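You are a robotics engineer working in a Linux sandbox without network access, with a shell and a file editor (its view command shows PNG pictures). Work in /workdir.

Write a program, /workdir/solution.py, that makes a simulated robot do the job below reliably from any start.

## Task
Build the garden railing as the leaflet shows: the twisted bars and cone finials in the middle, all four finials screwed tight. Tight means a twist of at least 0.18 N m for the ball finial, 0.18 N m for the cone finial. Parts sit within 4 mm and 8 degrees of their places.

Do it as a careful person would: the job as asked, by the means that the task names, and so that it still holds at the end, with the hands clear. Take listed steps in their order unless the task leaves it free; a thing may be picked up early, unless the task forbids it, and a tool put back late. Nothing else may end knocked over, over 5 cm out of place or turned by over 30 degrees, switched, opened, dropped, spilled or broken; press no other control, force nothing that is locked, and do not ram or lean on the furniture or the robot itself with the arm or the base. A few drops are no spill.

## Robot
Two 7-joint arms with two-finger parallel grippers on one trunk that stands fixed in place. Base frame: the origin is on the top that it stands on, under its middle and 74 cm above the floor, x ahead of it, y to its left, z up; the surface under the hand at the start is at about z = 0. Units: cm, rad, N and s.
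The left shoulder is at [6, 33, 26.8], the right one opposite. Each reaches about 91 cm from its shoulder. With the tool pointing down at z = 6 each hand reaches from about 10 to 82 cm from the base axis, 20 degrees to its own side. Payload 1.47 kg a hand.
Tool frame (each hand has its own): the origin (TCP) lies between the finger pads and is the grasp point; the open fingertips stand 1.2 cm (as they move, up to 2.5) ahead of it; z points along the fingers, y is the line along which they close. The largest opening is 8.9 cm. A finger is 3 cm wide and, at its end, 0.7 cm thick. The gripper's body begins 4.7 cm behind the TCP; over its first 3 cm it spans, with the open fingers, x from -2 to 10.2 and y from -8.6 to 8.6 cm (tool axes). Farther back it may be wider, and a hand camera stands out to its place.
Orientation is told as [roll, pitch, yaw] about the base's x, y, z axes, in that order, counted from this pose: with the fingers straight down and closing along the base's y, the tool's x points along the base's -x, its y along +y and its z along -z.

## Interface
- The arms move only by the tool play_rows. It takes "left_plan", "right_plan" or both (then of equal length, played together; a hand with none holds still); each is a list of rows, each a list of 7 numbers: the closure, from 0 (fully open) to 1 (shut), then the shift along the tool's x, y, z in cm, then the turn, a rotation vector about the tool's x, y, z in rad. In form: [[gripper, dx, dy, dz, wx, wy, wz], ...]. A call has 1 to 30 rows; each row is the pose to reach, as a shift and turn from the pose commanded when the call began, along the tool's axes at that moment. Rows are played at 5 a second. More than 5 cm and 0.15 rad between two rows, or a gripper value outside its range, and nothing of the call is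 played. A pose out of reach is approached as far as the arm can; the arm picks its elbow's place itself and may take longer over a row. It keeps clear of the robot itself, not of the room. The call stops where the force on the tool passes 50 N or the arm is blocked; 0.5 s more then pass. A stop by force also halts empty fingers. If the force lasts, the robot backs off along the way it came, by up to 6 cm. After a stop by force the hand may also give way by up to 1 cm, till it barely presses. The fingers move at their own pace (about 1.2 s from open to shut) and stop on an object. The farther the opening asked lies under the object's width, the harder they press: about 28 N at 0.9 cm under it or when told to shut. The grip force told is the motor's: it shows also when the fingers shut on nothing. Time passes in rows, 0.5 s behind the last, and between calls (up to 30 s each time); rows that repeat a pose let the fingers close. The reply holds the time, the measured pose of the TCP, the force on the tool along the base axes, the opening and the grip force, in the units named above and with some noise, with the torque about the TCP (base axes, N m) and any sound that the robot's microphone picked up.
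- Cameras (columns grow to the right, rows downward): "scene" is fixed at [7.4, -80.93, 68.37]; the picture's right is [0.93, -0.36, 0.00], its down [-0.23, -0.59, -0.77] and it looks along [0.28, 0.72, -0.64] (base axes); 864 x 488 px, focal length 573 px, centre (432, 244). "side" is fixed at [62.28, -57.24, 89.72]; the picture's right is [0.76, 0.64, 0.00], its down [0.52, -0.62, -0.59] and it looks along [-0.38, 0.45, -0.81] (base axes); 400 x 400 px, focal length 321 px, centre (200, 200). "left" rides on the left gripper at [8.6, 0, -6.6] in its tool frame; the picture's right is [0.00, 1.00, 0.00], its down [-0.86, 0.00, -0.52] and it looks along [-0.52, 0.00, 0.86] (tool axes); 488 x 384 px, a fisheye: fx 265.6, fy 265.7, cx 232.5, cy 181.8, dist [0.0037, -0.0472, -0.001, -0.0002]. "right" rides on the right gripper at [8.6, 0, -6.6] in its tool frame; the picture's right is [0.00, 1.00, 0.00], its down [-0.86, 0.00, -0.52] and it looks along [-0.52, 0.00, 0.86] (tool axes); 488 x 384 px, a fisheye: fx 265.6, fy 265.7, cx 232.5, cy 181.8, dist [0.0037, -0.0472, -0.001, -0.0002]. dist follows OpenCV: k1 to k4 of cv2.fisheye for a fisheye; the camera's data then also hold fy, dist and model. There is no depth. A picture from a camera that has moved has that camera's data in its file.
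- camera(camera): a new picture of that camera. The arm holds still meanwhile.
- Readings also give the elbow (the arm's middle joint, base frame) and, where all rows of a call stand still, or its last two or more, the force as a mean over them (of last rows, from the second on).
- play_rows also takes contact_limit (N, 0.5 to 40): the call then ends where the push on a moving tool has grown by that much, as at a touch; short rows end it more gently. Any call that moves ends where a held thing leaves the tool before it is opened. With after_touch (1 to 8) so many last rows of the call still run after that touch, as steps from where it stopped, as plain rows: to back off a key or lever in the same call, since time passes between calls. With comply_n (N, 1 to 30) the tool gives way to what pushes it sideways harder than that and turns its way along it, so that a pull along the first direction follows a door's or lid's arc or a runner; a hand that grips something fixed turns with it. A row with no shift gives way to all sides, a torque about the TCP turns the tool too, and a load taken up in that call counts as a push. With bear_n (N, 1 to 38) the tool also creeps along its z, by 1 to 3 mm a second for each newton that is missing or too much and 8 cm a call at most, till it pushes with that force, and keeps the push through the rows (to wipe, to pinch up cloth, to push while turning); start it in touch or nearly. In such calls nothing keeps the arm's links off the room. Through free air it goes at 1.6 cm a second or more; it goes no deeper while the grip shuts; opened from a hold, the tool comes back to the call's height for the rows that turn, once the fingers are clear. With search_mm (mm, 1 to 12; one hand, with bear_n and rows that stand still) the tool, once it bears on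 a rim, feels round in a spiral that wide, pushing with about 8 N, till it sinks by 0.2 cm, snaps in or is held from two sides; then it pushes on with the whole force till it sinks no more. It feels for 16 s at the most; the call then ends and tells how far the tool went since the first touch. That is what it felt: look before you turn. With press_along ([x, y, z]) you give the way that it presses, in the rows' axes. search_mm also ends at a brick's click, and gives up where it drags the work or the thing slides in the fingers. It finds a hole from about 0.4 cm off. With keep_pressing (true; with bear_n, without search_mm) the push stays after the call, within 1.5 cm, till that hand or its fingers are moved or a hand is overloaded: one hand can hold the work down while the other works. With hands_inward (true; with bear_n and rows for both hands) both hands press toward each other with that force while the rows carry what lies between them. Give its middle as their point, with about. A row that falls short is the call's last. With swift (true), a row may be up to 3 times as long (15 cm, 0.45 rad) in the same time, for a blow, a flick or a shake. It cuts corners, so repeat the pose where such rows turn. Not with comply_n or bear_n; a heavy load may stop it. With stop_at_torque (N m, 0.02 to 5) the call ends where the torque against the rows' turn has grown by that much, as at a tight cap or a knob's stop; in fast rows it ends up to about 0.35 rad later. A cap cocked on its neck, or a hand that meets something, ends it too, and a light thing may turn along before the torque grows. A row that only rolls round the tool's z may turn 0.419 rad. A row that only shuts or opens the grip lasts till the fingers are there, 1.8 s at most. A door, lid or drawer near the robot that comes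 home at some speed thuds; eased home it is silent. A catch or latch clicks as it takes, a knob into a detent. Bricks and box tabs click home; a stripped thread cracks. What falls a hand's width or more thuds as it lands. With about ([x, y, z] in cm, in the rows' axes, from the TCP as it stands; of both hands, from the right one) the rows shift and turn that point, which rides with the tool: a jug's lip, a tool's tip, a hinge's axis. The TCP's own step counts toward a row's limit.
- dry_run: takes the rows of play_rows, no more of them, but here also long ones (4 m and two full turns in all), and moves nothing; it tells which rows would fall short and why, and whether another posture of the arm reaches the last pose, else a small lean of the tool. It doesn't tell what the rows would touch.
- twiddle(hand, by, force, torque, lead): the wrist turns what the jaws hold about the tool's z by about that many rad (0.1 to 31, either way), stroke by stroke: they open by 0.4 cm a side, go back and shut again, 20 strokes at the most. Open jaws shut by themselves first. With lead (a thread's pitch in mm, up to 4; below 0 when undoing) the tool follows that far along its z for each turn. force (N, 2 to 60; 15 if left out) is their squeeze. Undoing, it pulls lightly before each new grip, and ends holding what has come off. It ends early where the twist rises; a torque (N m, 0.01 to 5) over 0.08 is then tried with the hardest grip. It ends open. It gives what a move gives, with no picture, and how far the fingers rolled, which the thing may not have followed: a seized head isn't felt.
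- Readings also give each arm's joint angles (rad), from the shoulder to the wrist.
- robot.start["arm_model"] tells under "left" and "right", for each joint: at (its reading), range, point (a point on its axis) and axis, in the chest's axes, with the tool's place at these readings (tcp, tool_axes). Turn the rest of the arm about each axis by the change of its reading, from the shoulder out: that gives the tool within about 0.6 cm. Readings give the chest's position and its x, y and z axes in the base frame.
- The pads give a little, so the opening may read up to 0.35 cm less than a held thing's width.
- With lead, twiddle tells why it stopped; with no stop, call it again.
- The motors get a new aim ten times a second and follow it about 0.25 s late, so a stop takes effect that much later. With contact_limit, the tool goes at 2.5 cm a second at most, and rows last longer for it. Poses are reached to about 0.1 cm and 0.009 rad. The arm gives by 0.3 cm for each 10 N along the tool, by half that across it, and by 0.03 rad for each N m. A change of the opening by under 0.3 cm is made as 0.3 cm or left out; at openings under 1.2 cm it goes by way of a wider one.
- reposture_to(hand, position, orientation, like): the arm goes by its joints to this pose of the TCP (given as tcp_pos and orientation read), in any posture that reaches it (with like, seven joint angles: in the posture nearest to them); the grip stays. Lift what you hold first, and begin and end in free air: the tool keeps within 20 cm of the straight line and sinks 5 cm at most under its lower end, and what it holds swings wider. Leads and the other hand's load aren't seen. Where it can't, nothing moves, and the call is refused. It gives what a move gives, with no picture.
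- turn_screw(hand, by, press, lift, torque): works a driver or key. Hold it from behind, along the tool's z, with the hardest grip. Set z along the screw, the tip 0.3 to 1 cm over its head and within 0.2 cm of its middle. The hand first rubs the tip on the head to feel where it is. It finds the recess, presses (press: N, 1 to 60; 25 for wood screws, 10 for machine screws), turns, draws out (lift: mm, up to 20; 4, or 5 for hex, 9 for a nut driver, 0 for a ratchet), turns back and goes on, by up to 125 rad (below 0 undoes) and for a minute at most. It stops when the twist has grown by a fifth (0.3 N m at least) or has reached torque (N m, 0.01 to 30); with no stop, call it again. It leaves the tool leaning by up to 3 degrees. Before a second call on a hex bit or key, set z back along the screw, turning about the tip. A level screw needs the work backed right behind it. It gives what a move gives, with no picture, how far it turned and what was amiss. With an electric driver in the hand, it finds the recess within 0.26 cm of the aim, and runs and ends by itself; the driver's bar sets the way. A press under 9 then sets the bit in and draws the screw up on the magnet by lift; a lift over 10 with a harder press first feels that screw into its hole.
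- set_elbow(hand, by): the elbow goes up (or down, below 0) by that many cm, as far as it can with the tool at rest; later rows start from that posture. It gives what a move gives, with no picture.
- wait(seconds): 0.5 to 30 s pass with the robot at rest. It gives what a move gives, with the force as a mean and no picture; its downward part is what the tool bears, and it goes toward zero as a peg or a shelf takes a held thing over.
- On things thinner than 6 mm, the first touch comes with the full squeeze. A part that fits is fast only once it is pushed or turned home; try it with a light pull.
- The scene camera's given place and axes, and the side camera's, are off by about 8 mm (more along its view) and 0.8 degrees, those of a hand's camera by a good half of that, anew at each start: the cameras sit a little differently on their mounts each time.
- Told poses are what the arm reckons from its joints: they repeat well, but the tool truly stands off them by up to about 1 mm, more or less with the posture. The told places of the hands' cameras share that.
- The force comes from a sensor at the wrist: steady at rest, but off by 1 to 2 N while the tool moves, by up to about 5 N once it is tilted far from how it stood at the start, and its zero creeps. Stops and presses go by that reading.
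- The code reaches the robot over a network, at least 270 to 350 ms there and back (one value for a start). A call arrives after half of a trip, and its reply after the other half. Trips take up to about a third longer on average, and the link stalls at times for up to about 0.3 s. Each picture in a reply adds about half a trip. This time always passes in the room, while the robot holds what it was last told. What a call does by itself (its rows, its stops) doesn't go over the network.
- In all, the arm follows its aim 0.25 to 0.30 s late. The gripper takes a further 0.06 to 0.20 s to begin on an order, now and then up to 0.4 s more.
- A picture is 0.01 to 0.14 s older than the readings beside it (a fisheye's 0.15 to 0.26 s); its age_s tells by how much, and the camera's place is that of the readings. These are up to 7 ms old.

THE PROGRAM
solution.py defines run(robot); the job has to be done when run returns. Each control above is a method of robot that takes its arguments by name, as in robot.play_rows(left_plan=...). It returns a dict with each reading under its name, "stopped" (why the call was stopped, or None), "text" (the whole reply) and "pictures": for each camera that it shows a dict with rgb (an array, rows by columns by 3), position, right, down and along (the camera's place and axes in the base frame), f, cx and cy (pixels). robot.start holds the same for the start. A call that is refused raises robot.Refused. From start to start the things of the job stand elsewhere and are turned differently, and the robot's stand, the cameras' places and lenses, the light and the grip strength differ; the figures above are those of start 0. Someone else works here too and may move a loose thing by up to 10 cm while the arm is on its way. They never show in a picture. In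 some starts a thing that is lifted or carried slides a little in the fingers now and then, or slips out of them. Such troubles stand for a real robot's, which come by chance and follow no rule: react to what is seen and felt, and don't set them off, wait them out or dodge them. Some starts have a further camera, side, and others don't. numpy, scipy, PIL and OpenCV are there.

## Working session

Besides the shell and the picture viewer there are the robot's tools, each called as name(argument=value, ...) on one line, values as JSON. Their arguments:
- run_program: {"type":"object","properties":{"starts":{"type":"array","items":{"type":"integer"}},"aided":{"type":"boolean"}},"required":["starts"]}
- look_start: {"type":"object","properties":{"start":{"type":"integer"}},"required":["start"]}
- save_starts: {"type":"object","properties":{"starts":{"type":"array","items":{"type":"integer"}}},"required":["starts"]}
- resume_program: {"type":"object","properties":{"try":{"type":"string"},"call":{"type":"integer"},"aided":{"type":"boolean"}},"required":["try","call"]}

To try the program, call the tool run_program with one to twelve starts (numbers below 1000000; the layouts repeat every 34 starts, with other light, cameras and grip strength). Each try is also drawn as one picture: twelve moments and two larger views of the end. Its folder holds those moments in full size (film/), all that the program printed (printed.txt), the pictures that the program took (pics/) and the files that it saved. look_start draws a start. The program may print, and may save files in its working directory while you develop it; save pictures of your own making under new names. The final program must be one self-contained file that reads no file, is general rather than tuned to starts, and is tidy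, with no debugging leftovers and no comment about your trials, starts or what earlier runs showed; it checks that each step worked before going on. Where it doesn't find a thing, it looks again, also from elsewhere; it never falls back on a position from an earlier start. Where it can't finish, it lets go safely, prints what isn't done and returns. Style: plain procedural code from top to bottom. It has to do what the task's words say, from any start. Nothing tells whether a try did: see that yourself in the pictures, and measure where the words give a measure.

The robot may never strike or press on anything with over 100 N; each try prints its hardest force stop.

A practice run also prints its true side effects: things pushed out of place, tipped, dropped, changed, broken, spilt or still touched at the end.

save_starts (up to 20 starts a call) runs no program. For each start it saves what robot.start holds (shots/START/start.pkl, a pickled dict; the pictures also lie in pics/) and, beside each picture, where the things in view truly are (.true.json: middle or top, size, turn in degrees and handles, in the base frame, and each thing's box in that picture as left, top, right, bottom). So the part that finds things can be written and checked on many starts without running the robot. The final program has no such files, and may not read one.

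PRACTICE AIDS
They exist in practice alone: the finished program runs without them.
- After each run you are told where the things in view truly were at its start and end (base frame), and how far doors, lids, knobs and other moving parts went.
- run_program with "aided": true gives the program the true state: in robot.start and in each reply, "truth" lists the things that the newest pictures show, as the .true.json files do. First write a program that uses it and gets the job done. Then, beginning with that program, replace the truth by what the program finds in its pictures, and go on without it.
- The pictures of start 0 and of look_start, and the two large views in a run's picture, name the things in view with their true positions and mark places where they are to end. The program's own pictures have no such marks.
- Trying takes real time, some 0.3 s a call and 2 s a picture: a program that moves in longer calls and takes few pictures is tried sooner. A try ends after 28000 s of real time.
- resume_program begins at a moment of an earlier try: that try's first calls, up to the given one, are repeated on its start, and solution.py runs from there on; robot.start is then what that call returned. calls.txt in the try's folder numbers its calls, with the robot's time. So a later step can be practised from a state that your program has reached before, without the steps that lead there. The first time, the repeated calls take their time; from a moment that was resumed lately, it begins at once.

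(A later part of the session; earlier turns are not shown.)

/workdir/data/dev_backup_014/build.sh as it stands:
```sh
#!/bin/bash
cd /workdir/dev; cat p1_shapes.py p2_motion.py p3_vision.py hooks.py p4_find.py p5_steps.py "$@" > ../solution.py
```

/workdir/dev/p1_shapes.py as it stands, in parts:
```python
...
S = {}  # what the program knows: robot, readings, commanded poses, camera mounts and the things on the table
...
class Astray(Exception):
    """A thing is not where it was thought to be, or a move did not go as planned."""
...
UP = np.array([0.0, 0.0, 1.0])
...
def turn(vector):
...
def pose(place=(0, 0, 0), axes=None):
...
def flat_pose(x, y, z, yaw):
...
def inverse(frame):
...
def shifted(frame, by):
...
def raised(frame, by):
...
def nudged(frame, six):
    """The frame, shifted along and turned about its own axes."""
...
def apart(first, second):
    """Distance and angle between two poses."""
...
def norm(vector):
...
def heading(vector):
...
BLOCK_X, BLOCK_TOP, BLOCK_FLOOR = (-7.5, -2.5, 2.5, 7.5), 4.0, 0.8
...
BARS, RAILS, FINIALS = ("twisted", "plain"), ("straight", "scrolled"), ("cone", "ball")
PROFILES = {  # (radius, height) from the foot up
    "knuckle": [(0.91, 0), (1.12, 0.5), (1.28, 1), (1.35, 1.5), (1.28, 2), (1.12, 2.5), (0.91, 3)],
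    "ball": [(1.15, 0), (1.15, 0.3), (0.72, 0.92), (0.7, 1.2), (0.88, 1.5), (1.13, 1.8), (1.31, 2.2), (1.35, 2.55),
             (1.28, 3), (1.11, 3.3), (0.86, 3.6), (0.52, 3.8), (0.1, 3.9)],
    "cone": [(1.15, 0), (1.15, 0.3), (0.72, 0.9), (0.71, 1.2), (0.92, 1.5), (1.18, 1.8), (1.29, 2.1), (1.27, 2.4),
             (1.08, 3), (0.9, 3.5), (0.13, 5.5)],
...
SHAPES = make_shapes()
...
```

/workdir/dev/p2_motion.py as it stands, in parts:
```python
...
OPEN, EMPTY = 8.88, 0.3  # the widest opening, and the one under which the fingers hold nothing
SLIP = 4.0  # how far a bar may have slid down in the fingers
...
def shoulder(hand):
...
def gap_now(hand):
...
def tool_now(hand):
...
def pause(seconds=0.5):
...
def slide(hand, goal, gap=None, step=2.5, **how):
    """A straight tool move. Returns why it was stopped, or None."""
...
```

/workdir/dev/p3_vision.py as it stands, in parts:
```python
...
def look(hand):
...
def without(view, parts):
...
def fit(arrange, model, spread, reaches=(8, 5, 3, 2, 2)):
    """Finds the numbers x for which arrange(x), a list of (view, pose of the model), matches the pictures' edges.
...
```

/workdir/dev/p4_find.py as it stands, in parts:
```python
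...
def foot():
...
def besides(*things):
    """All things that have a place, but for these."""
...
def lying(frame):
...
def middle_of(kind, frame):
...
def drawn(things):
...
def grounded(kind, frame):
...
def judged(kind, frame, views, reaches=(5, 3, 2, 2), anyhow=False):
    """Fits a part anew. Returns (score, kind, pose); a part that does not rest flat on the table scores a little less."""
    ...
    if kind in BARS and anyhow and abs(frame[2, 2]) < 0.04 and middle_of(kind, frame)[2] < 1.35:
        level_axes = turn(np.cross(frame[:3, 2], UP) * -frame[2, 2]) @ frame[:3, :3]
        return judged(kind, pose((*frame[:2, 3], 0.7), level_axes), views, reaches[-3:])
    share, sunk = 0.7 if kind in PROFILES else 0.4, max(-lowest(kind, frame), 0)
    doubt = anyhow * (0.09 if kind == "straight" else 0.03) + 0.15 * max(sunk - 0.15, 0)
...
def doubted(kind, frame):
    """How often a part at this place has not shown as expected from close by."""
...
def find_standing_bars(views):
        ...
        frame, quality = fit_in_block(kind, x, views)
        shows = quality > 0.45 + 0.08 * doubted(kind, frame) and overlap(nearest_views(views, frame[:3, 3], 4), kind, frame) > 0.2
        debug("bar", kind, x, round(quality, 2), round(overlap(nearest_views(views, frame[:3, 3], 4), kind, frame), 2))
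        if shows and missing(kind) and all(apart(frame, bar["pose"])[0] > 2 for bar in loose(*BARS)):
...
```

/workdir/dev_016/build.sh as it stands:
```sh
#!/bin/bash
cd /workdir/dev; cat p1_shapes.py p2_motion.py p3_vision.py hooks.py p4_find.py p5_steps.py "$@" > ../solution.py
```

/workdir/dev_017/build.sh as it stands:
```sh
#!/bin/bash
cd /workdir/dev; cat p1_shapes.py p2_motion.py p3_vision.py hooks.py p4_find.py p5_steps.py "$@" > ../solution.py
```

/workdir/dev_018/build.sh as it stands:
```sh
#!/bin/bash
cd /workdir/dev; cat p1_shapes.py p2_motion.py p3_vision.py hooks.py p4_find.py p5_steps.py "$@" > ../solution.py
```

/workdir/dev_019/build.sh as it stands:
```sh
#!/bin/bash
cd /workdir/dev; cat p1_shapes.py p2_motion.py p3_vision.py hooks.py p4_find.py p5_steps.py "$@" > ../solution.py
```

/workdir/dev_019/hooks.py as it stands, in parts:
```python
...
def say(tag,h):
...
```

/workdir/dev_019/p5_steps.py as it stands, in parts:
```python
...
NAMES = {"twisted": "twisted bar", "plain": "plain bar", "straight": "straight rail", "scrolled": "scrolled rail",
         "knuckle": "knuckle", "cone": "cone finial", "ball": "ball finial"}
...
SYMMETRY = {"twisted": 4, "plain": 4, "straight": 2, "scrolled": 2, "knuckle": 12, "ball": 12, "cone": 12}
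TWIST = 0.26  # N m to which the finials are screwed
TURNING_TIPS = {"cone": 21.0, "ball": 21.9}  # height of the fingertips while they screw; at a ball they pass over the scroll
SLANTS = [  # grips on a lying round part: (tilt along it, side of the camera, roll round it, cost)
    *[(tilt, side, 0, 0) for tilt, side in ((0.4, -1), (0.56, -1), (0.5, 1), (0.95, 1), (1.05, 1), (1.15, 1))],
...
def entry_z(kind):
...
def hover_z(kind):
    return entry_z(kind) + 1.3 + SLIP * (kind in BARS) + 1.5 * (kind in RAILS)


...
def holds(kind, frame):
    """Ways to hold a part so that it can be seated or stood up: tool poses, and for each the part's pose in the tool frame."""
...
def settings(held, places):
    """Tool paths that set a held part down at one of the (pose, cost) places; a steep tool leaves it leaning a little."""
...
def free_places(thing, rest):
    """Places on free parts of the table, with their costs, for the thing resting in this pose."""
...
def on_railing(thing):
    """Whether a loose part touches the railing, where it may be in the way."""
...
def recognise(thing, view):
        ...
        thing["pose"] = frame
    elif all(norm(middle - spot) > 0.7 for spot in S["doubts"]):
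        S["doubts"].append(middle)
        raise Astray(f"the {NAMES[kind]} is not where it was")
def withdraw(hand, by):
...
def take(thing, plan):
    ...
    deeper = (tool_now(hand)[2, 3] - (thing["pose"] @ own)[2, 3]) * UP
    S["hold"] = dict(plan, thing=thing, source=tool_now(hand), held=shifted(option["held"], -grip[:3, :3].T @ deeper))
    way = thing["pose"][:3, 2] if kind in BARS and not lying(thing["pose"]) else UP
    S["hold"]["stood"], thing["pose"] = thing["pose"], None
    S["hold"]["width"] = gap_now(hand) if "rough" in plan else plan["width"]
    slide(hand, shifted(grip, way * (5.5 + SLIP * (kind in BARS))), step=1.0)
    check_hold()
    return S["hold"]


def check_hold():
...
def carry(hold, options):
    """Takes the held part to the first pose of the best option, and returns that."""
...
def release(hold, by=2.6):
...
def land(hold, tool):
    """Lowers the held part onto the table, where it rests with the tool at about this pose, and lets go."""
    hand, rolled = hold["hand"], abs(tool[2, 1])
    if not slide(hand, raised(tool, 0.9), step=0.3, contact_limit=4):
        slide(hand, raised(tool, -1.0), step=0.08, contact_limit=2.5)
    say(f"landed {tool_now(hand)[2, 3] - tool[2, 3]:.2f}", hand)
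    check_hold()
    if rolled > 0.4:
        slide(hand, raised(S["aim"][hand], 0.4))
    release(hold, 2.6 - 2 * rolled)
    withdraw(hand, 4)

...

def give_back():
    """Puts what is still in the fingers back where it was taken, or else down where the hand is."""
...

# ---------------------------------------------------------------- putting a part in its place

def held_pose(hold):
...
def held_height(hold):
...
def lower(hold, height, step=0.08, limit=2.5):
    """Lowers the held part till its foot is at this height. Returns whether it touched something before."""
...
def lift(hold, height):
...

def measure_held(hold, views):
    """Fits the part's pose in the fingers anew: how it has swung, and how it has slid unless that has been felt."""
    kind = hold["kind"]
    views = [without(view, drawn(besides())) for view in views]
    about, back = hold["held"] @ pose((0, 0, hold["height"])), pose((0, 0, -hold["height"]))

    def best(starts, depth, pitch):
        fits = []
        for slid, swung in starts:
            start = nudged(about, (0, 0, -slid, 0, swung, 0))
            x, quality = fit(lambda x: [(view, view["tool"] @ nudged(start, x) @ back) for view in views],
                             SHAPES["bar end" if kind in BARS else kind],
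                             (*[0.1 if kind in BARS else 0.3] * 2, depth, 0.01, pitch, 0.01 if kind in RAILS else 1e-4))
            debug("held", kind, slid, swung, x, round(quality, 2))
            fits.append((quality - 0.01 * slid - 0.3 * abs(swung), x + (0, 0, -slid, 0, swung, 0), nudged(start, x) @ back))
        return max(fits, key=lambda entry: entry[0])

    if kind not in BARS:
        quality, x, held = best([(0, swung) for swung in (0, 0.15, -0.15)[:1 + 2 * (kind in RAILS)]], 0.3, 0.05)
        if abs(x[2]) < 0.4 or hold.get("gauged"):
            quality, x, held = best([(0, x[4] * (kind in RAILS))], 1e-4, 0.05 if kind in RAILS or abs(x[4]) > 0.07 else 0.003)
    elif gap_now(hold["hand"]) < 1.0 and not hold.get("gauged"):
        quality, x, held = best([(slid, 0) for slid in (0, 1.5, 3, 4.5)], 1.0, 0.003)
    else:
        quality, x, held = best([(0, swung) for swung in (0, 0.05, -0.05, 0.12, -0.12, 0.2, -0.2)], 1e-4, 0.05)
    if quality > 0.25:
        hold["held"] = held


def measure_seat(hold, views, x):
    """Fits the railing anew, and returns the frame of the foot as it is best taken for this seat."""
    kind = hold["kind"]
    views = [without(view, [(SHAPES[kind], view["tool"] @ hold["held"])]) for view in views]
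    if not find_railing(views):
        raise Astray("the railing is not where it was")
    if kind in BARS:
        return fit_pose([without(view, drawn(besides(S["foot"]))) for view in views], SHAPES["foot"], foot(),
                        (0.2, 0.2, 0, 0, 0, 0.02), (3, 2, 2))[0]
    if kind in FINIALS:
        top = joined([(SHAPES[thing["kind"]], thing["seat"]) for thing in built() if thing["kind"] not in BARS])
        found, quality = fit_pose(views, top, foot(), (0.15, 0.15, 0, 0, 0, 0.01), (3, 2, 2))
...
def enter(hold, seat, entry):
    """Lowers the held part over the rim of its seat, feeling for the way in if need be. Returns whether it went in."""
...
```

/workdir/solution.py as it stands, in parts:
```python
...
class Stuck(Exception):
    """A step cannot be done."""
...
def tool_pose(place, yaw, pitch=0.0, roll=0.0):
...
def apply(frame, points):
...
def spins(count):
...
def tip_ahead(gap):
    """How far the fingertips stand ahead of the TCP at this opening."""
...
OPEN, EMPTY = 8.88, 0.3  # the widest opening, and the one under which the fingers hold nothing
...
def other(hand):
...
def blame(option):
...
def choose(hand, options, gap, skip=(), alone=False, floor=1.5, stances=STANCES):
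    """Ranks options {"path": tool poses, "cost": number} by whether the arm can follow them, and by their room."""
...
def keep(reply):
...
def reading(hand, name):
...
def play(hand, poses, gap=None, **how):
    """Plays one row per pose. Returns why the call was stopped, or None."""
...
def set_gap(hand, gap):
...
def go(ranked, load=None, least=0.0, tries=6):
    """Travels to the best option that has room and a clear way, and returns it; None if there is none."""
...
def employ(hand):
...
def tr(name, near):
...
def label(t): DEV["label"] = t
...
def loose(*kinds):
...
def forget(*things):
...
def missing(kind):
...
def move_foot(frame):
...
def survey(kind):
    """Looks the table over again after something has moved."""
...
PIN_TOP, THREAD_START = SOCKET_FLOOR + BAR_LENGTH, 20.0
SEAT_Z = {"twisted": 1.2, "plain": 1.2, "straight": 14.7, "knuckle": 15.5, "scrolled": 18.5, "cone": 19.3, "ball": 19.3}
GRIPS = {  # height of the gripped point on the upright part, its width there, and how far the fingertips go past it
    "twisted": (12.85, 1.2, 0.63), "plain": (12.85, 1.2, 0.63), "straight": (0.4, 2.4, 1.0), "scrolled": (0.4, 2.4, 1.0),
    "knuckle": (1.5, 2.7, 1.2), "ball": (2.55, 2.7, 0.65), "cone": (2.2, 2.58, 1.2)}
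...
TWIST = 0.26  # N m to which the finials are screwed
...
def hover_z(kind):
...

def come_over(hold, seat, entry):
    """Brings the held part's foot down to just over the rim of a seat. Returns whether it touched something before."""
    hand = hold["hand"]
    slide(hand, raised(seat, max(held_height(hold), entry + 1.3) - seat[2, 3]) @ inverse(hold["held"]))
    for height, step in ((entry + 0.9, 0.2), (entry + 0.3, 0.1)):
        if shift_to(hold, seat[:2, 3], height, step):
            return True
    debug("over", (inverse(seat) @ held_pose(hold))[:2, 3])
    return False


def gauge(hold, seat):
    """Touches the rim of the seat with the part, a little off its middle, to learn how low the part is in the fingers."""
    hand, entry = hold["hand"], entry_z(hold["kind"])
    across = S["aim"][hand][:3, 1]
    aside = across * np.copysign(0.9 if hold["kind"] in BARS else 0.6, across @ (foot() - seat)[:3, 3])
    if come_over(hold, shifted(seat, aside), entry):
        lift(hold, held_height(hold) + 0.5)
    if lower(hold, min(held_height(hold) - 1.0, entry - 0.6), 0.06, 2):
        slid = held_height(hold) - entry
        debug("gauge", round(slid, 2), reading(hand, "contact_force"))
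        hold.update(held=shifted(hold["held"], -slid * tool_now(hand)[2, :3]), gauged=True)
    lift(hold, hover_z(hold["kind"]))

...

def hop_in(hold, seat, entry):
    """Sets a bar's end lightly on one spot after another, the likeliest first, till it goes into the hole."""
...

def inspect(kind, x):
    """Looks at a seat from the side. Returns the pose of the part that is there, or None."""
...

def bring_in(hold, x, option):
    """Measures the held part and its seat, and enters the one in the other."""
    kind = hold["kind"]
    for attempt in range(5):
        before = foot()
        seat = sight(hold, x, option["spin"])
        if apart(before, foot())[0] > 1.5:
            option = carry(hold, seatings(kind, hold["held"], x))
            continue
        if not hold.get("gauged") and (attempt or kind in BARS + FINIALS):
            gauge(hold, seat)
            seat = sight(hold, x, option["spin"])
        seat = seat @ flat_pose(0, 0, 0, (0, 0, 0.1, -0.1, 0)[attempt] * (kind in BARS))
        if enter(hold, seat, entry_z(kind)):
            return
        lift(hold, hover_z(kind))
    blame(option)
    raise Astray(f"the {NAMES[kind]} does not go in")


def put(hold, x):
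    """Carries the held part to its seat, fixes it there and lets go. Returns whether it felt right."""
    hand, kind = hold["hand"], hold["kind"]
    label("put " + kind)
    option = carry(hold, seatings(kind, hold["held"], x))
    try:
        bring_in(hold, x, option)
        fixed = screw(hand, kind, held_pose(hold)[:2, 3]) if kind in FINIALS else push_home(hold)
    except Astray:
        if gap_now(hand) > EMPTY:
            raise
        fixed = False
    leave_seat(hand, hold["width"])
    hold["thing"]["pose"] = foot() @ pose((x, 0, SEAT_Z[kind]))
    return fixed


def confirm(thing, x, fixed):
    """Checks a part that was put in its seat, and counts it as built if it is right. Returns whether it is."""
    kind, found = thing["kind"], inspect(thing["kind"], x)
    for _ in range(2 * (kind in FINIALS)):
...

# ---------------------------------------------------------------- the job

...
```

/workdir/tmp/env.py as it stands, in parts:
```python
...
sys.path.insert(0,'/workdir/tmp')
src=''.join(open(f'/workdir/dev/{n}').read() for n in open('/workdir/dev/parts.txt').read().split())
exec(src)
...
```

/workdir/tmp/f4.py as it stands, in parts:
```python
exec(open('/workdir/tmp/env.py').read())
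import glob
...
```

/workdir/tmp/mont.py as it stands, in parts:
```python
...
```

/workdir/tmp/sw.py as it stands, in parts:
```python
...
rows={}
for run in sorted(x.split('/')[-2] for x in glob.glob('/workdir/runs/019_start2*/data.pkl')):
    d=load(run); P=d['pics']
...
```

```bash
cd /workdir; cat > tmp/ed.py <<'E'
def sub(p, pairs):
    s=open(p).read()
    for a,b in pairs:
        assert s.count(a)==1,(p,a,s.count(a))
        s=s.replace(a,b)
    open(p,'w').write(s)
def between(p,a,b,new):
    s=open(p).read(); i=s.index(a); j=s.index(b,i); open(p,'w').write(s[:i]+new+s[j:])
P1,P2,P3,P4,P5=['/workdir/dev/'+n for n in ('p1_shapes.py','p2_motion.py','p3_vision.py','p4_find.py','p5_steps.py')]
E
python3 - <<'E'
exec(open('/workdir/tmp/ed.py').read())
sub(P4,[("""        level_axes = turn(np.cross(frame[:3, 2], UP) * -frame[2, 2]) @ frame[:3, :3]
        return judged(kind, pose((*frame[:2, 3], 0.7), level_axes), views, reaches[-3:])
""","""        frame = flat_pose(*frame[:2, 3], 0, heading(frame[:3, 2])) @ pose(axes=turn((0, np.pi / 2, 0)))
        return judged(kind, grounded(kind, frame), views, reaches)
"""),("4), kind, frame) > 0.2\n","4), kind, frame) > 0.13\n")])

sub(P5,[
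("""TWIST = 0.26  # N m to which the finials are screwed
TURNING_TIPS = {"cone": 21.0, "ball": 21.9}  # height of the fingertips while they screw; at a ball they pass over the scroll
""","""TWIST = 0.28  # N m to which the finials are screwed
TURNING_TIPS = {"cone": 21.0, "ball": 21.9}  # height of the fingertips while they spin a finial; at a ball they pass over the scroll
TIGHTENING_TIPS = {"cone": 20.9, "ball": 21.42}  # and while they tighten it, on either side of the scroll
"""),
("""    return entry_z(kind) + 1.3 + SLIP * (kind in BARS) + 1.5 * (kind in RAILS)
""","""    return entry_z(kind) + 1.3 + SLIP * (kind in BARS) + 1.5 * (kind in RAILS) + 1.2 * (kind in FINIALS)
"""),
("""    elif all(norm(middle - spot) > 0.7 for spot in S["doubts"]):
""","""    elif share < 0.15 or not doubted(kind, before):
"""),
("""    S["hold"] = dict(plan, thing=thing, source=tool_now(hand), held=shifted(option["held"], -grip[:3, :3].T @ deeper))
    way = thing["pose"][:3, 2] if kind in BARS and not lying(thing["pose"]) else UP
    S["hold"]["stood"], thing["pose"] = thing["pose"], None
    S["hold"]["width"] = gap_now(hand) if "rough" in plan else plan["width"]
    slide(hand, shifted(grip, way * (5.5 + SLIP * (kind in BARS))), step=1.0)
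    check_hold()
    return S["hold"]
""","""    held, stood = shifted(option["held"], -grip[:3, :3].T @ deeper), thing["pose"]
    hold = dict(plan, thing=thing, held=held, gripped=held, stood=tool_now(hand) @ held)
    hold["width"], thing["pose"], S["hold"] = gap_now(hand) if "rough" in plan else plan["width"], None, hold
    way = stood[:3, 2] if kind in BARS and not lying(stood) else UP
    slide(hand, shifted(grip, way * (5.5 + SLIP * (kind in BARS))), step=1.0)
    check_hold()
    if kind in BARS and lying(stood) and "rough" not in plan:
        pause()
        measure_held(hold, [look(hand)])
    return hold
"""),
("""    if not slide(hand, raised(tool, 0.9), step=0.3, contact_limit=4):
        slide(hand, raised(tool, -1.0), step=0.08, contact_limit=2.5)
    say(f"landed {tool_now(hand)[2, 3] - tool[2, 3]:.2f}", hand)
    check_hold()
""","""    if not slide(hand, raised(tool, 0.9), step=0.3, contact_limit=4):
        slide(hand, raised(tool, -1.0), step=0.08, contact_limit=2.5)
    say(f"landed {tool_now(hand)[2, 3] - tool[2, 3]:.2f}", hand)
    check_hold()
    if hold["kind"] in PROFILES and tool_now(hand)[2, 3] - tool[2, 3] > 1.4:
        slide(hand, raised(S["aim"][hand], 4))
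        raise Astray(f"something lies under the {NAMES[hold['kind']]}")
"""),
])

between(P5,'def give_back():','# ---------------------------------------------------------------- putting','''def put_aside(hold):
    """Puts the held part back where it was taken, or else on a free place."""
    kind, stood = hold["kind"], hold["stood"]
    thing, tool = {"kind": kind, "pose": stood}, stood @ inverse(hold["held"])
    rest = grounded(kind, shifted(stood, -middle_of(kind, stood)))
    back = [{"path": [raised(tool, 5.5 + SLIP), tool], "cost": 0}]
    for options in [back][on_railing(thing):] + [settings(hold["held"], free_places(thing, rest))]:
        try:
            check_hold()
            option = carry(hold, options)
            if options is back and "stowed" in hold["thing"]:
                if not (enter(hold, stood, BLOCK_TOP) and lower(hold, BLOCK_FLOOR - 0.6, 0.2, 5)):
                    lift(hold, BLOCK_TOP + 2)
                    continue
                release(hold)
                return withdraw(hold["hand"], 4)
            return land(hold, option["path"][-1])
        except Astray as trouble:
            debug("put aside:", trouble)


def give_back():
    """Frees the hand of what is still in it; at the last by lowering that beside the railing till it touches."""
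    if S["hold"]:
        put_aside(S["hold"])
    if S["hold"]:
        hold, hand = S["hold"], S["hold"]["hand"]
        if gap_now(hand) > EMPTY:
            along, across, _ = (inverse(foot()) @ held_pose(hold))[:3, 3]
            if abs(along) < 19 and abs(across) < 9:
                side = np.sign((shoulder(hand) - foot()[:3, 3]) @ foot()[:3, 1])
                slide(hand, shifted(S["aim"][hand], foot()[:3, 1] * (9 * side - across)), contact_limit=4)
            slide(hand, raised(S["aim"][hand], -held_height(hold)), step=0.3, contact_limit=4)
        release(hold)
        withdraw(hand, 4)


''')

between(P5,'def measure_held','def measure_seat','''def measure_held(hold, views):
    """Fits the part's pose in the fingers anew: how it has swung, and how it has slid unless that has been felt."""
    kind, gauged, base = hold["kind"], hold.get("gauged", False), hold["held"]
    views = [without(view, drawn(besides())) for view in views]
    if kind in PROFILES:
        base = hold["gripped"] @ pose(UP * gauged * (inverse(hold["gripped"]) @ base)[2, 3])
    about, back = base @ pose((0, 0, hold["height"])), pose((0, 0, -hold["height"]))

    def best(starts, across, depth, pitch):
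        fits = []
        for slid, swung in starts:
            start = nudged(about, (0, 0, -slid, 0, swung, 0))
            x, quality = fit(lambda x: [(view, view["tool"] @ nudged(start, x) @ back) for view in views],
                             SHAPES["bar end" if kind in BARS else kind],
                             (across, max(across, 0.1), depth, 0.01, pitch, 0.01 if kind in RAILS else 1e-4))
            fits.append((quality - 0.01 * slid - 0.15 * abs(swung), x + (0, 0, -slid, 0, swung, 0), nudged(start, x) @ back))
        debug("held", kind, len(starts), *[np.round(v, 2) for v in max(fits, key=lambda entry: entry[0])[:2]])
        return max(fits, key=lambda entry: entry[0])

    if kind not in BARS:
        swings, across = ((0, 0.15, -0.15), 0.3) if kind in RAILS else ((0, 0.3, -0.3)[:1 + 2 * (kind in FINIALS)], 0.01)
        quality, x, held = best([(0, swung) for swung in swings], across, 0.3, 0.05)
        if abs(x[2]) < (0.4 if kind in RAILS else 0.25) or gauged:
            swung = kind in RAILS or abs(x[4]) > 0.08
            quality, x, held = best([(0, x[4] * swung)], 0.3 if kind in RAILS else 0.03, 1e-4, 0.05 if swung else 0.003)
    elif gap_now(hold["hand"]) < 1.0 and not gauged:
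        quality, x, held = best([(slid, 0) for slid in (0, 1.5, 3, 4.5)], 0.1, 1.0, 0.003)
    else:
        quality, x, held = best([(0, swung) for swung in (0, 0.05, -0.05, 0.12, -0.12)], 0.1, 1e-4, 0.05)
        if quality < 0.65:
            quality, x, held = best([(0, swung) for swung in np.arange(-1.19, 0.6, 0.07)], 0.1, 1e-4, 0.05)
    if quality > 0.25:
        hold["held"] = held
    if kind in FINIALS:
        if apart(hold["held"], hold["gripped"])[1] > 0.14:
            raise Astray(f"the {NAMES[kind]} has swung in the fingers")
        hold["held"] = pose(hold["held"][:3, 3], hold["gripped"][:3, :3])


''')
E
cat > tmp/sw2.py <<'E'
exec(open('/workdir/tmp/env.py').read())
import glob
np.set_printoptions(precision=2,suppress=True,linewidth=200)
for run in sorted(x.split('/')[-2] for x in glob.glob('/workdir/runs/019_start2*/data.pkl')):
    d=load(run); P=d['pics']; S['things']=[]
    k=0
    while k<len(P)-1:
        p=P[k]
        if p['label'].startswith('put') and p['label'][4:] in sys.argv[1:] and P[k+1]['label']==p['label']:
            kind=p['label'][4:]; S['mount'][p['hand']]=p['mount']
            views=[view_of(p),view_of(P[k+1])]
            if P[k-1]['label'].startswith('take'):
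                w=max(holds(kind,np.eye(4))[:5],key=lambda w:(p['tool']@w['helds'][0])[2,2]); held=w['helds'][0]
            hold=dict(w,held=held,gripped=held,hand=p['hand']); LOG.clear()
            try: measure_held(hold,views); e=''
            except Astray as t: e='SWUNG'
            T=[t for t in p['truth'] if kind in t['name']]; t=min(T,key=lambda t:norm(np.array(t['centre'])-p['tool'][:3,3])) if T else {'tilt':None}
            print(run[-3:],k,kind[:2],round(float(np.arcsin(held[0,2])),1),'true tilt',t['tilt'],[(float(l[3]),l[4][[0,1,2,4]]) for l in LOG].__repr__().replace('array','').replace(' ',''),e)
            k+=1
        k+=1
E
python3 tmp/sw2.py ball cone
```

```text
239 104 co 0.0 true tilt 0 [(0.82,([-0.,-0.07,0.01,-0.01])),(0.84,([0.01,-0.07,0.,-0.]))] 
239 106 co 0.0 true tilt 0 [(0.85,([-0.,-0.07,0.03,-0.])),(0.79,([0.03,-0.07,0.,-0.]))] 
239 113 co 0.0 true tilt 0 [(0.86,([0.,-0.05,0.15,-0.03])),(0.72,([0.05,-0.05,0.,0.]))] 
239 115 co 0.0 true tilt 0 [(0.88,([0.,-0.06,0.13,-0.02])),(0.69,([0.04,-0.06,0.,0.]))] 
239 132 ba 0.0 true tilt 0 [(0.8,([-0.,-0.06,0.34,-0.05]))] 
239 134 ba 0.0 true tilt 3 [(0.76,([-0.,-0.06,0.32,-0.05]))] 
239 136 ba 0.0 true tilt 20 [(0.85,([0.,-0.09,0.8,-0.43]))] SWUNG
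239 138 ba 0.0 true tilt 19 [(0.85,([0.,-0.09,0.79,-0.42]))] SWUNG
239 160 ba 0.0 true tilt 1 [(0.9,([-0.,-0.05,-0.14,-0.06])),(0.76,([-0.06,-0.05,-0.,0.]))] 
239 162 ba 0.0 true tilt 0 [(0.75,([-0.,-0.02,-0.11,-0.05])),(0.7,([-0.05,-0.02,-0.,0.]))] 
240 127 co 0.0 true tilt 0 [(0.9,([0.,0.05,0.03,-0.])),(0.88,([0.03,0.05,0.,-0.]))] 
240 129 co 0.0 true tilt 0 [(0.88,([-0.,0.04,0.02,-0.01])),(0.87,([0.02,0.04,0.,-0.]))] 
240 148 co 0.0 true tilt 0 [(0.81,([-0.,-0.04,0.03,-0.03])),(0.81,([0.04,-0.04,0.,-0.]))] 
240 150 co 0.0 true tilt 0 [(0.69,([-0.,-0.04,-0.,-0.06])),(0.69,([0.04,-0.03,0.,-0.]))] 
240 157 ba 0.0 true tilt 0 [(0.85,([-0.,0.04,-0.11,-0.05])),(0.76,([-0.04,0.04,-0.,0.]))] 
240 159 ba 0.0 true tilt 0 [(0.8,([-0.,0.03,-0.09,-0.03])),(0.76,([-0.05,0.03,-0.,0.]))] 
240 161 ba 0.0 true tilt 1 [(0.87,([-0.,0.04,-0.14,-0.04])),(0.81,([-0.08,0.03,-0.,0.]))] 
240 163 ba 0.0 true tilt 1 [(0.84,([-0.,0.01,-0.13,-0.03])),(0.81,([-0.08,0.01,-0.,0.]))] 
240 165 ba 0.0 true tilt 1 [(0.83,([-0.,0.04,-0.14,-0.02])),(0.81,([-0.09,0.04,-0.,0.]))] 
240 167 ba 0.0 true tilt 2 [(0.83,([-0.,0.06,-0.16,-0.02])),(0.85,([-0.11,0.05,-0.,0.]))] 
240 178 ba 0.0 true tilt 0 [(0.74,([-0.,0.03,-0.09,-0.05])),(0.73,([-0.03,0.03,-0.,0.]))] 
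240 180 ba 0.0 true tilt 17 [(0.85,([-0.,0.02,0.01,-0.33])),(0.87,([0.,0.02,0.,-0.34]))] SWUNG
240 213 ba 0.0 true tilt 0 [(0.74,([-0.,0.03,-0.15,-0.04])),(0.68,([-0.07,0.03,-0.,0.]))] 
240 215 ba 0.0 true tilt 18 [(0.82,([-0.,0.02,0.07,-0.34])),(0.81,([0.02,0.03,0.,-0.35]))] SWUNG
245 99 co 0.0 true tilt 0 [(0.83,([0.,0.01,0.03,-0.04])),(0.79,([0.04,0.01,0.,-0.]))] 
245 101 co 0.0 true tilt 0 [(0.75,([-0.,0.02,-0.05,-0.07])),(0.76,([0.02,0.01,0.,-0.]))] 
245 129 co 0.0 true tilt 0 [(0.85,([-0.,0.01,-0.02,-0.05])),(0.82,([0.01,0.01,0.,0.]))] 
245 131 co 0.0 true tilt 0 [(0.8,([-0.,-0.02,0.03,-0.03])),(0.77,([0.04,-0.01,0.,-0.]))] 
245 136 ba 0.0 true tilt 0 [(0.86,([-0.,-0.,0.07,-0.06])),(0.75,([0.05,-0.,0.,-0.]))] 
245 138 ba 0.0 true tilt 2 [(0.83,([-0.,0.02,0.07,-0.04])),(0.8,([0.08,0.02,0.,-0.]))] 
245 143 ba 0.0 true tilt 0 [(0.82,([-0.,-0.03,-0.04,-0.06])),(0.72,([0.01,-0.02,0.,-0.]))] 
245 145 ba 0.0 true tilt 25 [(0.64,([0.,-0.01,0.14,-0.4])),(0.7,([0.02,-0.02,0.,-0.44]))] SWUNG
245 147 ba 0.0 true tilt 26 [(0.61,([0.,-0.01,0.13,-0.41])),(0.67,([0.02,-0.02,0.,-0.46]))] SWUNG
245 149 ba 0.0 true tilt 22 [(0.66,([-0.,-0.01,0.07,-0.45])),(0.62,([0.02,-0.02,0.,-0.48]))] SWUNG
245 151 ba 0.0 true tilt 19 [(0.61,([0.,-0.01,0.24,-0.33])),(0.85,([0.1,-0.02,0.,-0.6]))] SWUNG
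245 153 ba 0.0 true tilt 12 [(0.62,([0.,-0.,0.22,-0.3])),(0.35,([0.06,-0.01,0.,-0.32]))] SWUNG
245 155 ba 0.0 true tilt 23 [(0.67,([0.,-0.01,0.49,-0.3]))] SWUNG
245 157 ba 0.0 true tilt 19 [(0.67,([0.,-0.02,0.5,-0.33]))] SWUNG
245 201 ba 0.0 true tilt 0 [(0.82,([-0.,-0.07,-0.02,-0.05])),(0.78,([0.02,-0.06,0.,-0.]))] 
245 203 ba 0.0 true tilt 18 [(0.93,([0.,-0.04,0.25,-0.35]))] SWUNG
245 221 ba 0.0 true tilt 0 [(0.8,([-0.,-0.06,-0.02,-0.05])),(0.77,([0.02,-0.05,0.,-0.]))] 
245 223 ba 0.0 true tilt 17 [(0.93,([-0.,-0.06,0.18,-0.33])),(0.79,([0.08,-0.07,0.,-0.33]))] SWUNG
246 92 co 0.0 true tilt 0 [(0.9,([0.,-0.04,0.07,-0.03])),(0.87,([0.06,-0.03,0.,-0.]))] 
246 94 co 0.0 true tilt 0 [(0.89,([0.,-0.03,0.1,-0.02])),(0.89,([0.08,-0.03,0.,-0.]))] 
246 114 co 0.0 true tilt 0 [(0.76,([0.,0.01,0.06,-0.01])),(0.74,([0.05,0.01,0.,-0.]))] 
246 116 co 0.0 true tilt 0 [(0.83,([0.,0.01,0.1,-0.01])),(0.83,([0.08,0.02,0.,-0.]))] 
246 123 ba 0.0 true tilt 1 [(0.85,([-0.,-0.03,-0.04,-0.05])),(0.78,([0.01,-0.02,0.,-0.]))] 
246 125 ba 0.0 true tilt 22 [(0.88,([0.,-0.06,0.24,-0.4])),(0.82,([0.08,-0.1,0.,-0.43]))] SWUNG
246 145 ba 0.0 true tilt 0 [(0.7,([-0.,-0.01,-0.06,-0.03])),(0.68,([-0.02,0.,-0.,-0.]))] 
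246 147 ba 0.0 true tilt 19 [(0.86,([0.,-0.05,0.13,-0.38])),(0.86,([0.05,-0.04,0.,-0.38]))] SWUNG
246 169 ba 0.0 true tilt 0 [(0.85,([-0.,-0.02,0.04,-0.06])),(0.74,([0.02,-0.03,0.,0.]))] 
246 171 ba 0.0 true tilt 17 [(0.84,([0.,-0.04,0.23,-0.35])),(0.82,([0.09,-0.04,0.,-0.37]))] SWUNG
246 173 ba 0.0 true tilt 24 [(0.8,([0.,-0.03,0.33,-0.42]))] SWUNG
246 175 ba 0.0 true tilt 24 [(0.8,([0.,-0.04,0.32,-0.44]))] SWUNG
246 197 ba 0.0 true tilt 0 [(0.85,([-0.,-0.03,0.09,-0.05])),(0.69,([0.05,-0.02,0.,-0.]))] 
246 199 ba 0.0 true tilt 17 [(0.86,([0.,-0.03,0.24,-0.35])),(0.8,([0.09,-0.05,0.,-0.38]))] SWUNG
246 217 ba 0.0 true tilt 1 [(0.72,([-0.,-0.01,-0.05,-0.04])),(0.65,([-0.,-0.03,-0.,-0.]))] 
246 219 ba 0.0 true tilt 3 [(0.79,([-0.,0.,-0.07,-0.01])),(0.76,([-0.05,-0.01,-0.,0.]))] 
246 221 ba 0.0 true tilt 4 [(0.73,([-0.,0.,-0.1,0.01])),(0.7,([-0.07,0.01,-0.,0.]))] 
246 223 ba 0.0 true tilt 4 [(0.78,([-0.,-0.,-0.09,0.])),(0.78,([-0.08,0.,-0.,0.]))] 
246 225 ba 0.0 true tilt 4 [(0.75,([-0.,0.,-0.08,-0.46])),(0.7,([-0.04,0.01,-0.,-0.47]))] SWUNG
246 227 ba 0.0 true tilt 4 [(0.72,([-0.,0.01,-0.06,0.02])),(0.67,([-0.05,0.01,-0.,0.]))] 
246 229 ba 0.0 true tilt 4 [(0.75,([-0.,-0.,-0.07,0.01])),(0.72,([-0.06,0.,-0.,0.]))] 
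246 231 ba 0.0 true tilt 4 [(0.75,([-0.,0.,-0.05,0.02])),(0.74,([-0.06,0.02,-0.,0.]))] 
247 192 co 0.0 true tilt 1 [(0.85,([0.,-0.03,0.08,-0.04])),(0.74,([0.07,-0.02,0.,-0.]))] 
247 194 co 0.0 true tilt 0 [(0.84,([0.,0.,0.08,-0.03])),(0.74,([0.06,-0.,0.,-0.]))] 
247 203 co 0.0 true tilt 0 [(0.77,([-0.,-0.02,-0.02,0.02])),(0.83,([-0.02,-0.02,-0.,0.]))] 
247 205 co 0.0 true tilt 1 [(0.8,([-0.,-0.01,-0.04,0.01])),(0.8,([-0.05,-0.01,-0.,0.]))] 
247 228 ba 0.0 true tilt 0 [(0.83,([-0.,-0.01,0.02,-0.05])),(0.76,([0.06,-0.01,0.,-0.]))] 
247 230 ba 0.0 true tilt 0 [(0.8,([-0.,-0.01,0.06,-0.04])),(0.73,([0.07,-0.01,0.,-0.]))] 
247 232 ba 0.0 true tilt 0 [(0.84,([-0.,-0.03,0.02,-0.05])),(0.74,([0.06,-0.03,0.,-0.]))] 
247 234 ba 0.0 true tilt 1 [(0.8,([-0.,-0.03,0.04,-0.04])),(0.74,([0.06,-0.02,0.,-0.]))] 
247 236 ba 0.0 true tilt 2 [(0.85,([-0.,-0.03,0.05,-0.08])),(0.7,([0.03,-0.04,0.,0.]))] 
249 158 co 0.0 true tilt 0 [(0.74,([-0.,-0.02,0.01,-0.01])),(0.68,([0.,-0.01,0.,-0.]))] 
249 160 co 0.0 true tilt 0 [(0.8,([-0.,-0.02,0.02,-0.01])),(0.85,([0.02,-0.02,0.,-0.]))] 
249 179 co 0.0 true tilt 0 [(0.85,([-0.,-0.01,0.08,-0.1])),(0.86,([0.05,-0.01,0.,-0.08]))] 
249 181 co 0.0 true tilt 0 [(0.85,([0.,-0.04,0.04,-0.06])),(0.74,([0.06,-0.03,0.,-0.]))] 
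249 186 ba 0.0 true tilt 0 [(0.72,([-0.,-0.03,-0.2,-0.05])),(0.7,([-0.11,-0.03,-0.,0.]))] 
249 188 ba 0.0 true tilt 5 [(0.7,([0.,-0.02,-0.1,0.15])),(0.61,([-0.1,-0.01,-0.,0.16]))] SWUNG
```

```bash
cd /workdir; cat > tmp/sw3.py <<'E'
exec(open('/workdir/tmp/env.py').read())
import glob
for run in sorted(x.split('/')[-2] for x in glob.glob('/workdir/runs/019_start2*/data.pkl')):
    d=load(run); P=d['pics']
    for k,p in enumerate(P[:-3]):
        if p['label']=='put ball' and P[k-1]['label'].startswith('take') and P[k+3]['label']==p['label']:
            def tilt(p):
                T=[t for t in p['truth'] if 'ball' in t['name']]; return min(T,key=lambda t:norm(np.array(t['centre'])-p['tool'][:3,3]))['tilt']
            f=[t for t in p['truth'] if t['name']=='foot rail']
            F=foot().copy()
            if f: F[:2,3]=f[0]['centre'][:2]
            a,b=[(inverse(F)@q['tool'])[:3,3] for q in (p,P[k+1])]
            print(run[-3:],k,'first',a.round(1),'last',b.round(1),'outward' if abs(b[0])>abs(a[0]) else 'inward','tilts',tilt(P[k+1]),tilt(P[k+2]))
E
python3 tmp/sw3.py
```

```text
239 132 first [-9.  -2.6 25.9] last [-15.   -2.6  25.9] outward tilts 0 3
239 160 first [-14.9   2.6  25.9] last [-9.   2.5 25.9] inward tilts 1 0
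240 157 first [-15.1   2.4  25.9] last [-9.1  2.4 25.9] inward tilts 0 0
240 178 first [ 8.9  2.5 25.9] last [14.9  2.5 25.9] outward tilts 0 17
240 213 first [ 9.   2.4 25.9] last [15.   2.5 25.8] outward tilts 0 18
245 136 first [-15.    2.3  25.9] last [-9.   2.5 25.9] inward tilts 0 2
245 143 first [ 9.   2.5 25.9] last [15.   2.7 25.9] outward tilts 0 25
245 201 first [ 8.9  2.5 25.9] last [14.8  2.5 25.9] outward tilts 0 18
245 221 first [ 9.   2.6 25.8] last [14.9  2.6 25.8] outward tilts 0 17
246 123 first [-8.7 -3.4 25.8] last [-14.7  -4.1  25.8] outward tilts 1 22
246 145 first [-8.7 -3.5 26. ] last [-14.7  -4.2  25.9] outward tilts 0 19
246 169 first [-8.7 -3.5 25.9] last [-14.7  -4.2  25.9] outward tilts 0 17
246 197 first [-9.  -2.5 25.9] last [-14.9  -2.5  25.9] outward tilts 0 17
246 217 first [-15.1   2.5  25.9] last [-9.1  2.5 25.9] inward tilts 1 3
247 228 first [-15.    2.5  25.8] last [-9.   2.4 25.9] inward tilts 0 0
249 186 first [-14.9   2.5  25.9] last [-8.9  2.4 25.9] inward tilts 0 5
```

```bash
cd /workdir; python3 - <<'E'
exec(open('/workdir/tmp/ed.py').read())
sub(P5,[("quality - 0.01 * slid - 0.15 * abs(swung)","quality - 0.01 * slid - min(0.3 * abs(swung), 0.09)"),
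("swung = kind in RAILS or abs(x[4]) > 0.08","swung = kind in RAILS or abs(x[4]) > 0.1")])
between(P5,'def come_over','def gauge','''def come_over(hold, seat, entry):
    """Brings the held part's foot down to just over the rim of a seat. Returns whether it touched something before.

    A ball finial comes down a little farther in, and only then moves over: its foot is as wide as the scroll leaves room.
    """
    hand, steps = hold["hand"], [(seat, 0.9, 0.2), (seat, 0.3, 0.1)]
    if hold["kind"] == "ball":
        inside = shifted(seat, 0.3 * inward(seat))
        steps = [(inside, 1.3, 0.3), (inside, 0.2, 0.1), (seat, 0.2, 0.06)]
    slide(hand, raised(steps[0][0], max(held_height(hold), entry + 1.3) - seat[2, 3]) @ inverse(hold["held"]))
    for frame, height, step in steps:
        if shift_to(hold, frame[:2, 3], entry + height, step):
            return True
    debug("over", (inverse(seat) @ held_pose(hold))[:2, 3])
    return False


def inward(seat):
    """The direction along the railing from a seat toward the middle."""
    return foot()[:3, 0] * np.sign(foot()[:3, 0] @ (foot() - seat)[:3, 3])


''')
between(P5,'def hop_in','def inspect','''def entered(hold, entry):
    return held_height(hold) < entry - (0.11 if hold["kind"] in FINIALS else 0.45)


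def try_in(hold, seat, entry):
    """Lowers the held part from over its seat till it touches. Returns whether it got as low as the rim."""
    if not come_over(hold, seat, entry):
        lower(hold, entry - 0.8, 0.06 if hold["kind"] in FINIALS else 0.08)
    if hold["kind"] in BARS and entry - 0.45 < held_height(hold) < entry - 0.1:
        lower(hold, entry - 0.8, limit=5)
    tr(hold["kind"], seat[:3, 3])
    say(f"in {held_height(hold) - entry:.2f}", hold["hand"])
    return held_height(hold) < entry + 0.2


def hop_in(hold, seat, entry):
    """Sets the part lightly on one spot after another, the likeliest first, till it goes in."""
    spots = np.stack(np.meshgrid(*[np.linspace(-0.4, 0.4, 33)] * 2), -1)
    chance = sum(weight * np.exp(-0.5 * (spots ** 2).sum(2) / spread ** 2) for weight, spread in ((1, 0.07), (0.06, 0.16)))
    turns = np.array([1, -1, 0, 1, -1, 0, 1, -1]) * 0.007 * (hold["kind"] in RAILS)
    for angle in turns[:8 if hold["kind"] in BARS else 5]:
        if entered(hold, entry):
            return
        chance[abs(spots - (inverse(seat) @ held_pose(hold))[:2, 3]).max(2) < 0.06] *= 0.4 if angle else 0.1
        aim = spots[np.unravel_index(cv2.blur(chance, (5, 5)).argmax(), chance.shape)]
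        chance[abs(spots - aim).max(2) < 0.06] *= 0.6
        lift(hold, entry + 1.3)
        debug("hop", aim)
        if not try_in(hold, seat @ flat_pose(*aim, 0, angle), entry):
            return


def sits_right(hold):
    """Whether a part that went lower than the rim did so by going in, rather than by swinging in the fingers."""
    if hold["kind"] in RAILS:
        seen = dict(hold, gauged=True)
        pause()
        measure_held(seen, [look(hold["hand"])])
        return apart(seen["held"], hold["held"])[1] < 0.04
    return hold["kind"] not in FINIALS or held_height(hold) > THREAD_START - 0.25


def enter(hold, seat, entry):
    """Lowers the held part over the rim of its seat, feeling for the way in if need be. Returns whether it went in."""
    if try_in(hold, seat, entry):
        if hold["kind"] in PROFILES and not entered(hold, entry):
            press(hold, search_mm=3)
        hop_in(hold, seat, entry)
    return entered(hold, entry) and sits_right(hold)


def push_home(hold):
    """Lowers a part that has entered its seat as far as it goes. Returns whether it has come to rest on something."""
    kind = hold["kind"]
    wiggle = {"rolls": np.array([1, 0, -1, 0, 1, 0, -1, 0]) * (0.01 if kind in RAILS else 0.1)}
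    for help_it in (wiggle if kind in RAILS else {"search_mm": 2}, wiggle, None):
        touched = lower(hold, SEAT_Z[kind] - 0.7, 0.2, 5)
        say(f"down {held_height(hold) - SEAT_Z[kind]:.2f}", hold["hand"])
        if not touched or held_height(hold) < SEAT_Z[kind] + 0.4 or not help_it:
            return touched
        press(hold, **help_it)


def run_down(hand, kind, axis):
    """Spins a finial that sits on its pin till it begins to resist."""
    yaw, height = heading(-tool_now(hand)[:2, 0]), TURNING_TIPS[kind] + tip_ahead(GRIPS[kind][1])
    label("screw")
    for _ in range(9):
        reply = keep(S["robot"].twiddle(hand=hand, by=6.2, force=15, lead=0.1))
        S["aim"][hand], S["closure"][hand], S["hold"] = tool_now(hand), 1 - gap_now(hand) / OPEN, None
        say("twiddle", hand)
        if reply["stopped"]:
            return
        slide(hand, tool_pose((*axis, height + 0.3), yaw), step=0.2, contact_limit=6)
        slide(hand, raised(S["aim"][hand], height - tool_now(hand)[2, 3]), step=0.1, contact_limit=6)


def leave_seat(hand, width):
    set_gap(hand, width + 1.6)
    S["hold"] = None
    slide(hand, raised(S["aim"][hand], max(PIN_TOP + 9.5 - S["aim"][hand][2, 3], 0)))


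def straddle(thing, x, tips, offset, yaws, stroke):
    """Brings a hand's open fingers down round a finial on its pin, shifted by offset toward the middle of the railing.

    Returns the hand and the tool poses at the two ends of a stroke, or None.
    """
    width, seat, options = GRIPS[thing["kind"]][1], foot() @ pose((x, 0, 0)), []
    for yaw in yaws:
        tool = tool_pose(seat[:3, 3] + offset * inward(seat) + (tips + tip_ahead(width)) * UP, heading(foot()[:3, 0]) + yaw)
        ends = [seat @ flat_pose(0, 0, 0, angle) @ inverse(seat) @ tool for angle in (stroke, -stroke)]
        options.append({"path": [raised(tool, 7), tool, *ends], "cost": 0})
    for hand in (S["busy"], other(S["busy"])):
        ranked = choose(hand, options, width + 1.6, skip=[thing], alone=True)
        if roomy(ranked):
            employ(hand)
            set_gap(hand, width + 1.6)
            option = go(ranked)
            if option and not slide(hand, option["path"][1], step=0.4, contact_limit=5):
                slide(hand, raised(S["aim"][hand], option["path"][1][2, 3] - tool_now(hand)[2, 3]), step=0.1, contact_limit=5)
                return hand, option["path"][2:]
            leave_seat(hand, width)
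    return None


def twist_on(hand, axis):
    """The torque on the tool about an upright axis."""
    lever = (axis - tool_now(hand)[:3, 3]) / 100
    return (reading(hand, "wrist_torque") - np.cross(lever, reading(hand, "contact_force")))[2]


def tighten(thing, x):
    """Turns a finial in short, slow strokes with the hardest grip. Returns whether it has resisted the full twist twice."""
    kind, width, axis, stops = thing["kind"], GRIPS[thing["kind"]][1], apply(foot(), (x, 0, 0)), 0
    hand, ends = straddle(thing, x, TIGHTENING_TIPS[kind], 0.6, spins(2), 0.3) or (None, None)
    if hand is None:
        return False
    label("tighten")
    for _ in range(8):
        slide(hand, ends[0], contact_limit=6)
        free = twist_on(hand, axis)
        if set_gap(hand, 0) < width - 0.6:
            break
        stopped = play(hand, [between(*ends, share) for share in np.arange(1, 31) / 30], stop_at_torque=TWIST)
        twist = twist_on(hand, axis) - free
        say(f"stroke {twist:.2f} {apart(ends[0], tool_now(hand))[1]:.2f}", hand)
        set_gap(hand, width + 1.0)
        stops += twist > 0.22
        if stops == 2:
            break
    leave_seat(hand, width)
    return stops == 2


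def fasten(thing, x):
    """Makes a finial that is on its pin tight, spinning it on first if it is not yet down. Returns whether it is tight."""
    kind = thing["kind"]
    for _ in range(3):
        if thing["pose"][2, 3] < SEAT_Z[kind] + 0.35 and tighten(thing, x):
            return True
        hand, _ = straddle(thing, x, TURNING_TIPS[kind], 0, spins(4), 0.9) or (None, None)
        if hand:
            run_down(hand, kind, apply(foot(), (x, 0, 0))[:2])
            leave_seat(hand, GRIPS[kind][1])
        thing["pose"] = foot() @ pose((x, 0, SEAT_Z[kind]))
    return False


''')
between(P5,'def bring_in','# ---------------------------------------------------------------- the job','''def bring_in(hold, x, option):
    """Measures the held part and its seat, and brings the one into the other."""
    kind = hold["kind"]
    for attempt in range(5):
        railing, held = foot(), hold["held"]
        seat = sight(hold, x, option["spin"])
        if apart(railing, foot())[0] > 1.5 or apart(held, hold["held"])[1] > 0.2:
            option = carry(hold, seatings(kind, hold["held"], x))
            continue
        if not hold.get("gauged") and (attempt or kind in BARS + FINIALS):
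            gauge(hold, seat)
            seat = sight(hold, x, option["spin"])
        seat = seat @ flat_pose(0, 0, 0, (0, 0, 0.1, -0.1, 0)[attempt] * (kind in BARS))
        if enter(hold, seat, entry_z(kind)) and (kind in FINIALS or push_home(hold)):
            return
        hold["gauged"] = False
        lift(hold, hover_z(kind))
    blame(option)
    raise Astray(f"the {NAMES[kind]} does not go in")


def put(hold, x):
    """Carries the held part into its seat and lets go. Returns whether it was felt to be home."""
    hand, kind = hold["hand"], hold["kind"]
    label("put " + kind)
    option = carry(hold, seatings(kind, hold["held"], x))
    try:
        bring_in(hold, x, option)
        home = abs(held_height(hold) - SEAT_Z[kind]) < 0.45
        if kind in FINIALS:
            run_down(hand, kind, held_pose(hold)[:2, 3])
    except Astray:
        if gap_now(hand) > EMPTY:
            raise
        home = False
    leave_seat(hand, hold["width"])
    hold["thing"]["pose"] = foot() @ pose((x, 0, SEAT_Z[kind]))
    return home


def confirm(thing, x, home):
    """Checks a part that was put in its seat, and counts it as built if it is right. Returns whether it is."""
    kind, found = thing["kind"], inspect(thing["kind"], x)
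    if kind in FINIALS:
        thing["pose"] = thing["pose"] if found is None else found
        home = tighten(thing, x) if found is None else fasten(thing, x)
        found = inspect(kind, x)
    if found is None:
        print(f"The {NAMES[kind]} does not show in its seat; looking for it on the table.")
        forget(thing)
        survey(kind)
        forget(*[each for each in loose(kind) if home and apart(each["pose"], thing["pose"])[0] < 1.5])
        if not (home and missing(kind)):
            return False
        found = thing["pose"]
        S["things"].append(thing)
    thing["pose"] = found
    thing.pop("stowed", None)
    if abs(found[2, 3] - SEAT_Z[kind]) < (0.6 if home else 0.3) and (home or kind not in FINIALS):
        thing["seat"] = flat_pose(x, 0, SEAT_Z[kind], 0)
        move_foot(foot())
    elif kind in FINIALS:
        raise Stuck(f"the {NAMES[kind]} does not get tight")
    return "seat" in thing


''')
E
dev/build.sh; python3 tmp/lint.py; grep -n '"source"' solution.py; grep -n "twiddle\|reposture" runs/019_start240/calls.txt | sed -n '1,400p' | grep twiddle | cut -c1-100 | tail -12;  grep -n "PLAN ball" runs/019_start240/log.txt
```

```text
unused [] longest 282 lines 2502
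776:776 1888.6 s twiddle
779:779 1903.9 s twiddle
885:885 2129.0 s twiddle
889:889 2158.0 s twiddle
893:893 2187.4 s twiddle
897:897 2216.6 s twiddle
901:901 2245.7 s twiddle
905:905 2274.8 s twiddle
909:909 2298.3 s twiddle
912:912 2314.6 s twiddle
1002:1002 2532.8 s twiddle
1146:1146 2888.3 s twiddle
519:[1909 p153] PLAN ball -12.0 left 2.6 2.4 stop  [15.253 25.381  0.   ] 0.0
526:[1966 p155] PLAN ball -12.0 right 4.3 0   [26. 21.  0.] 0.0
584:[2319 p170] PLAN ball 12.0 right 0.8 1.0 stop rough [11.957 15.957  1.219] 1.52
601:[2389 p174] PLAN ball 12.0 right 2.3 0 stop  [27.728 21.9    1.219] 1.52
610:[2434 p176] PLAN ball 12.0 right 4.5 0   [42. -7.  0.] 0.0
657:[2589 p194] PLAN ball 12.0 left -0.8 3.7 stop rough [38.549 16.727  1.219] 1.52
679:[2660 p205] PLAN ball 12.0 right -1.2 3.6 stop rough [38.666 16.752  1.193] 1.51
694:[2724 p209] PLAN ball 12.0 left 2.3 0 stop  [26.958 22.802  1.219] 1.52
698:[2738 p209] PLAN ball 12.0 left 2.6 0 stop  [26.958 22.802  1.219] 1.52
706:[2783 p211] PLAN ball 12.0 right 4.3 0   [26. 21.  0.] 0.0
754:[2934 p228] PLAN ball 12.0 left 1.1 0.0 stop rough [28.603  2.956 20.507] 1.46
```

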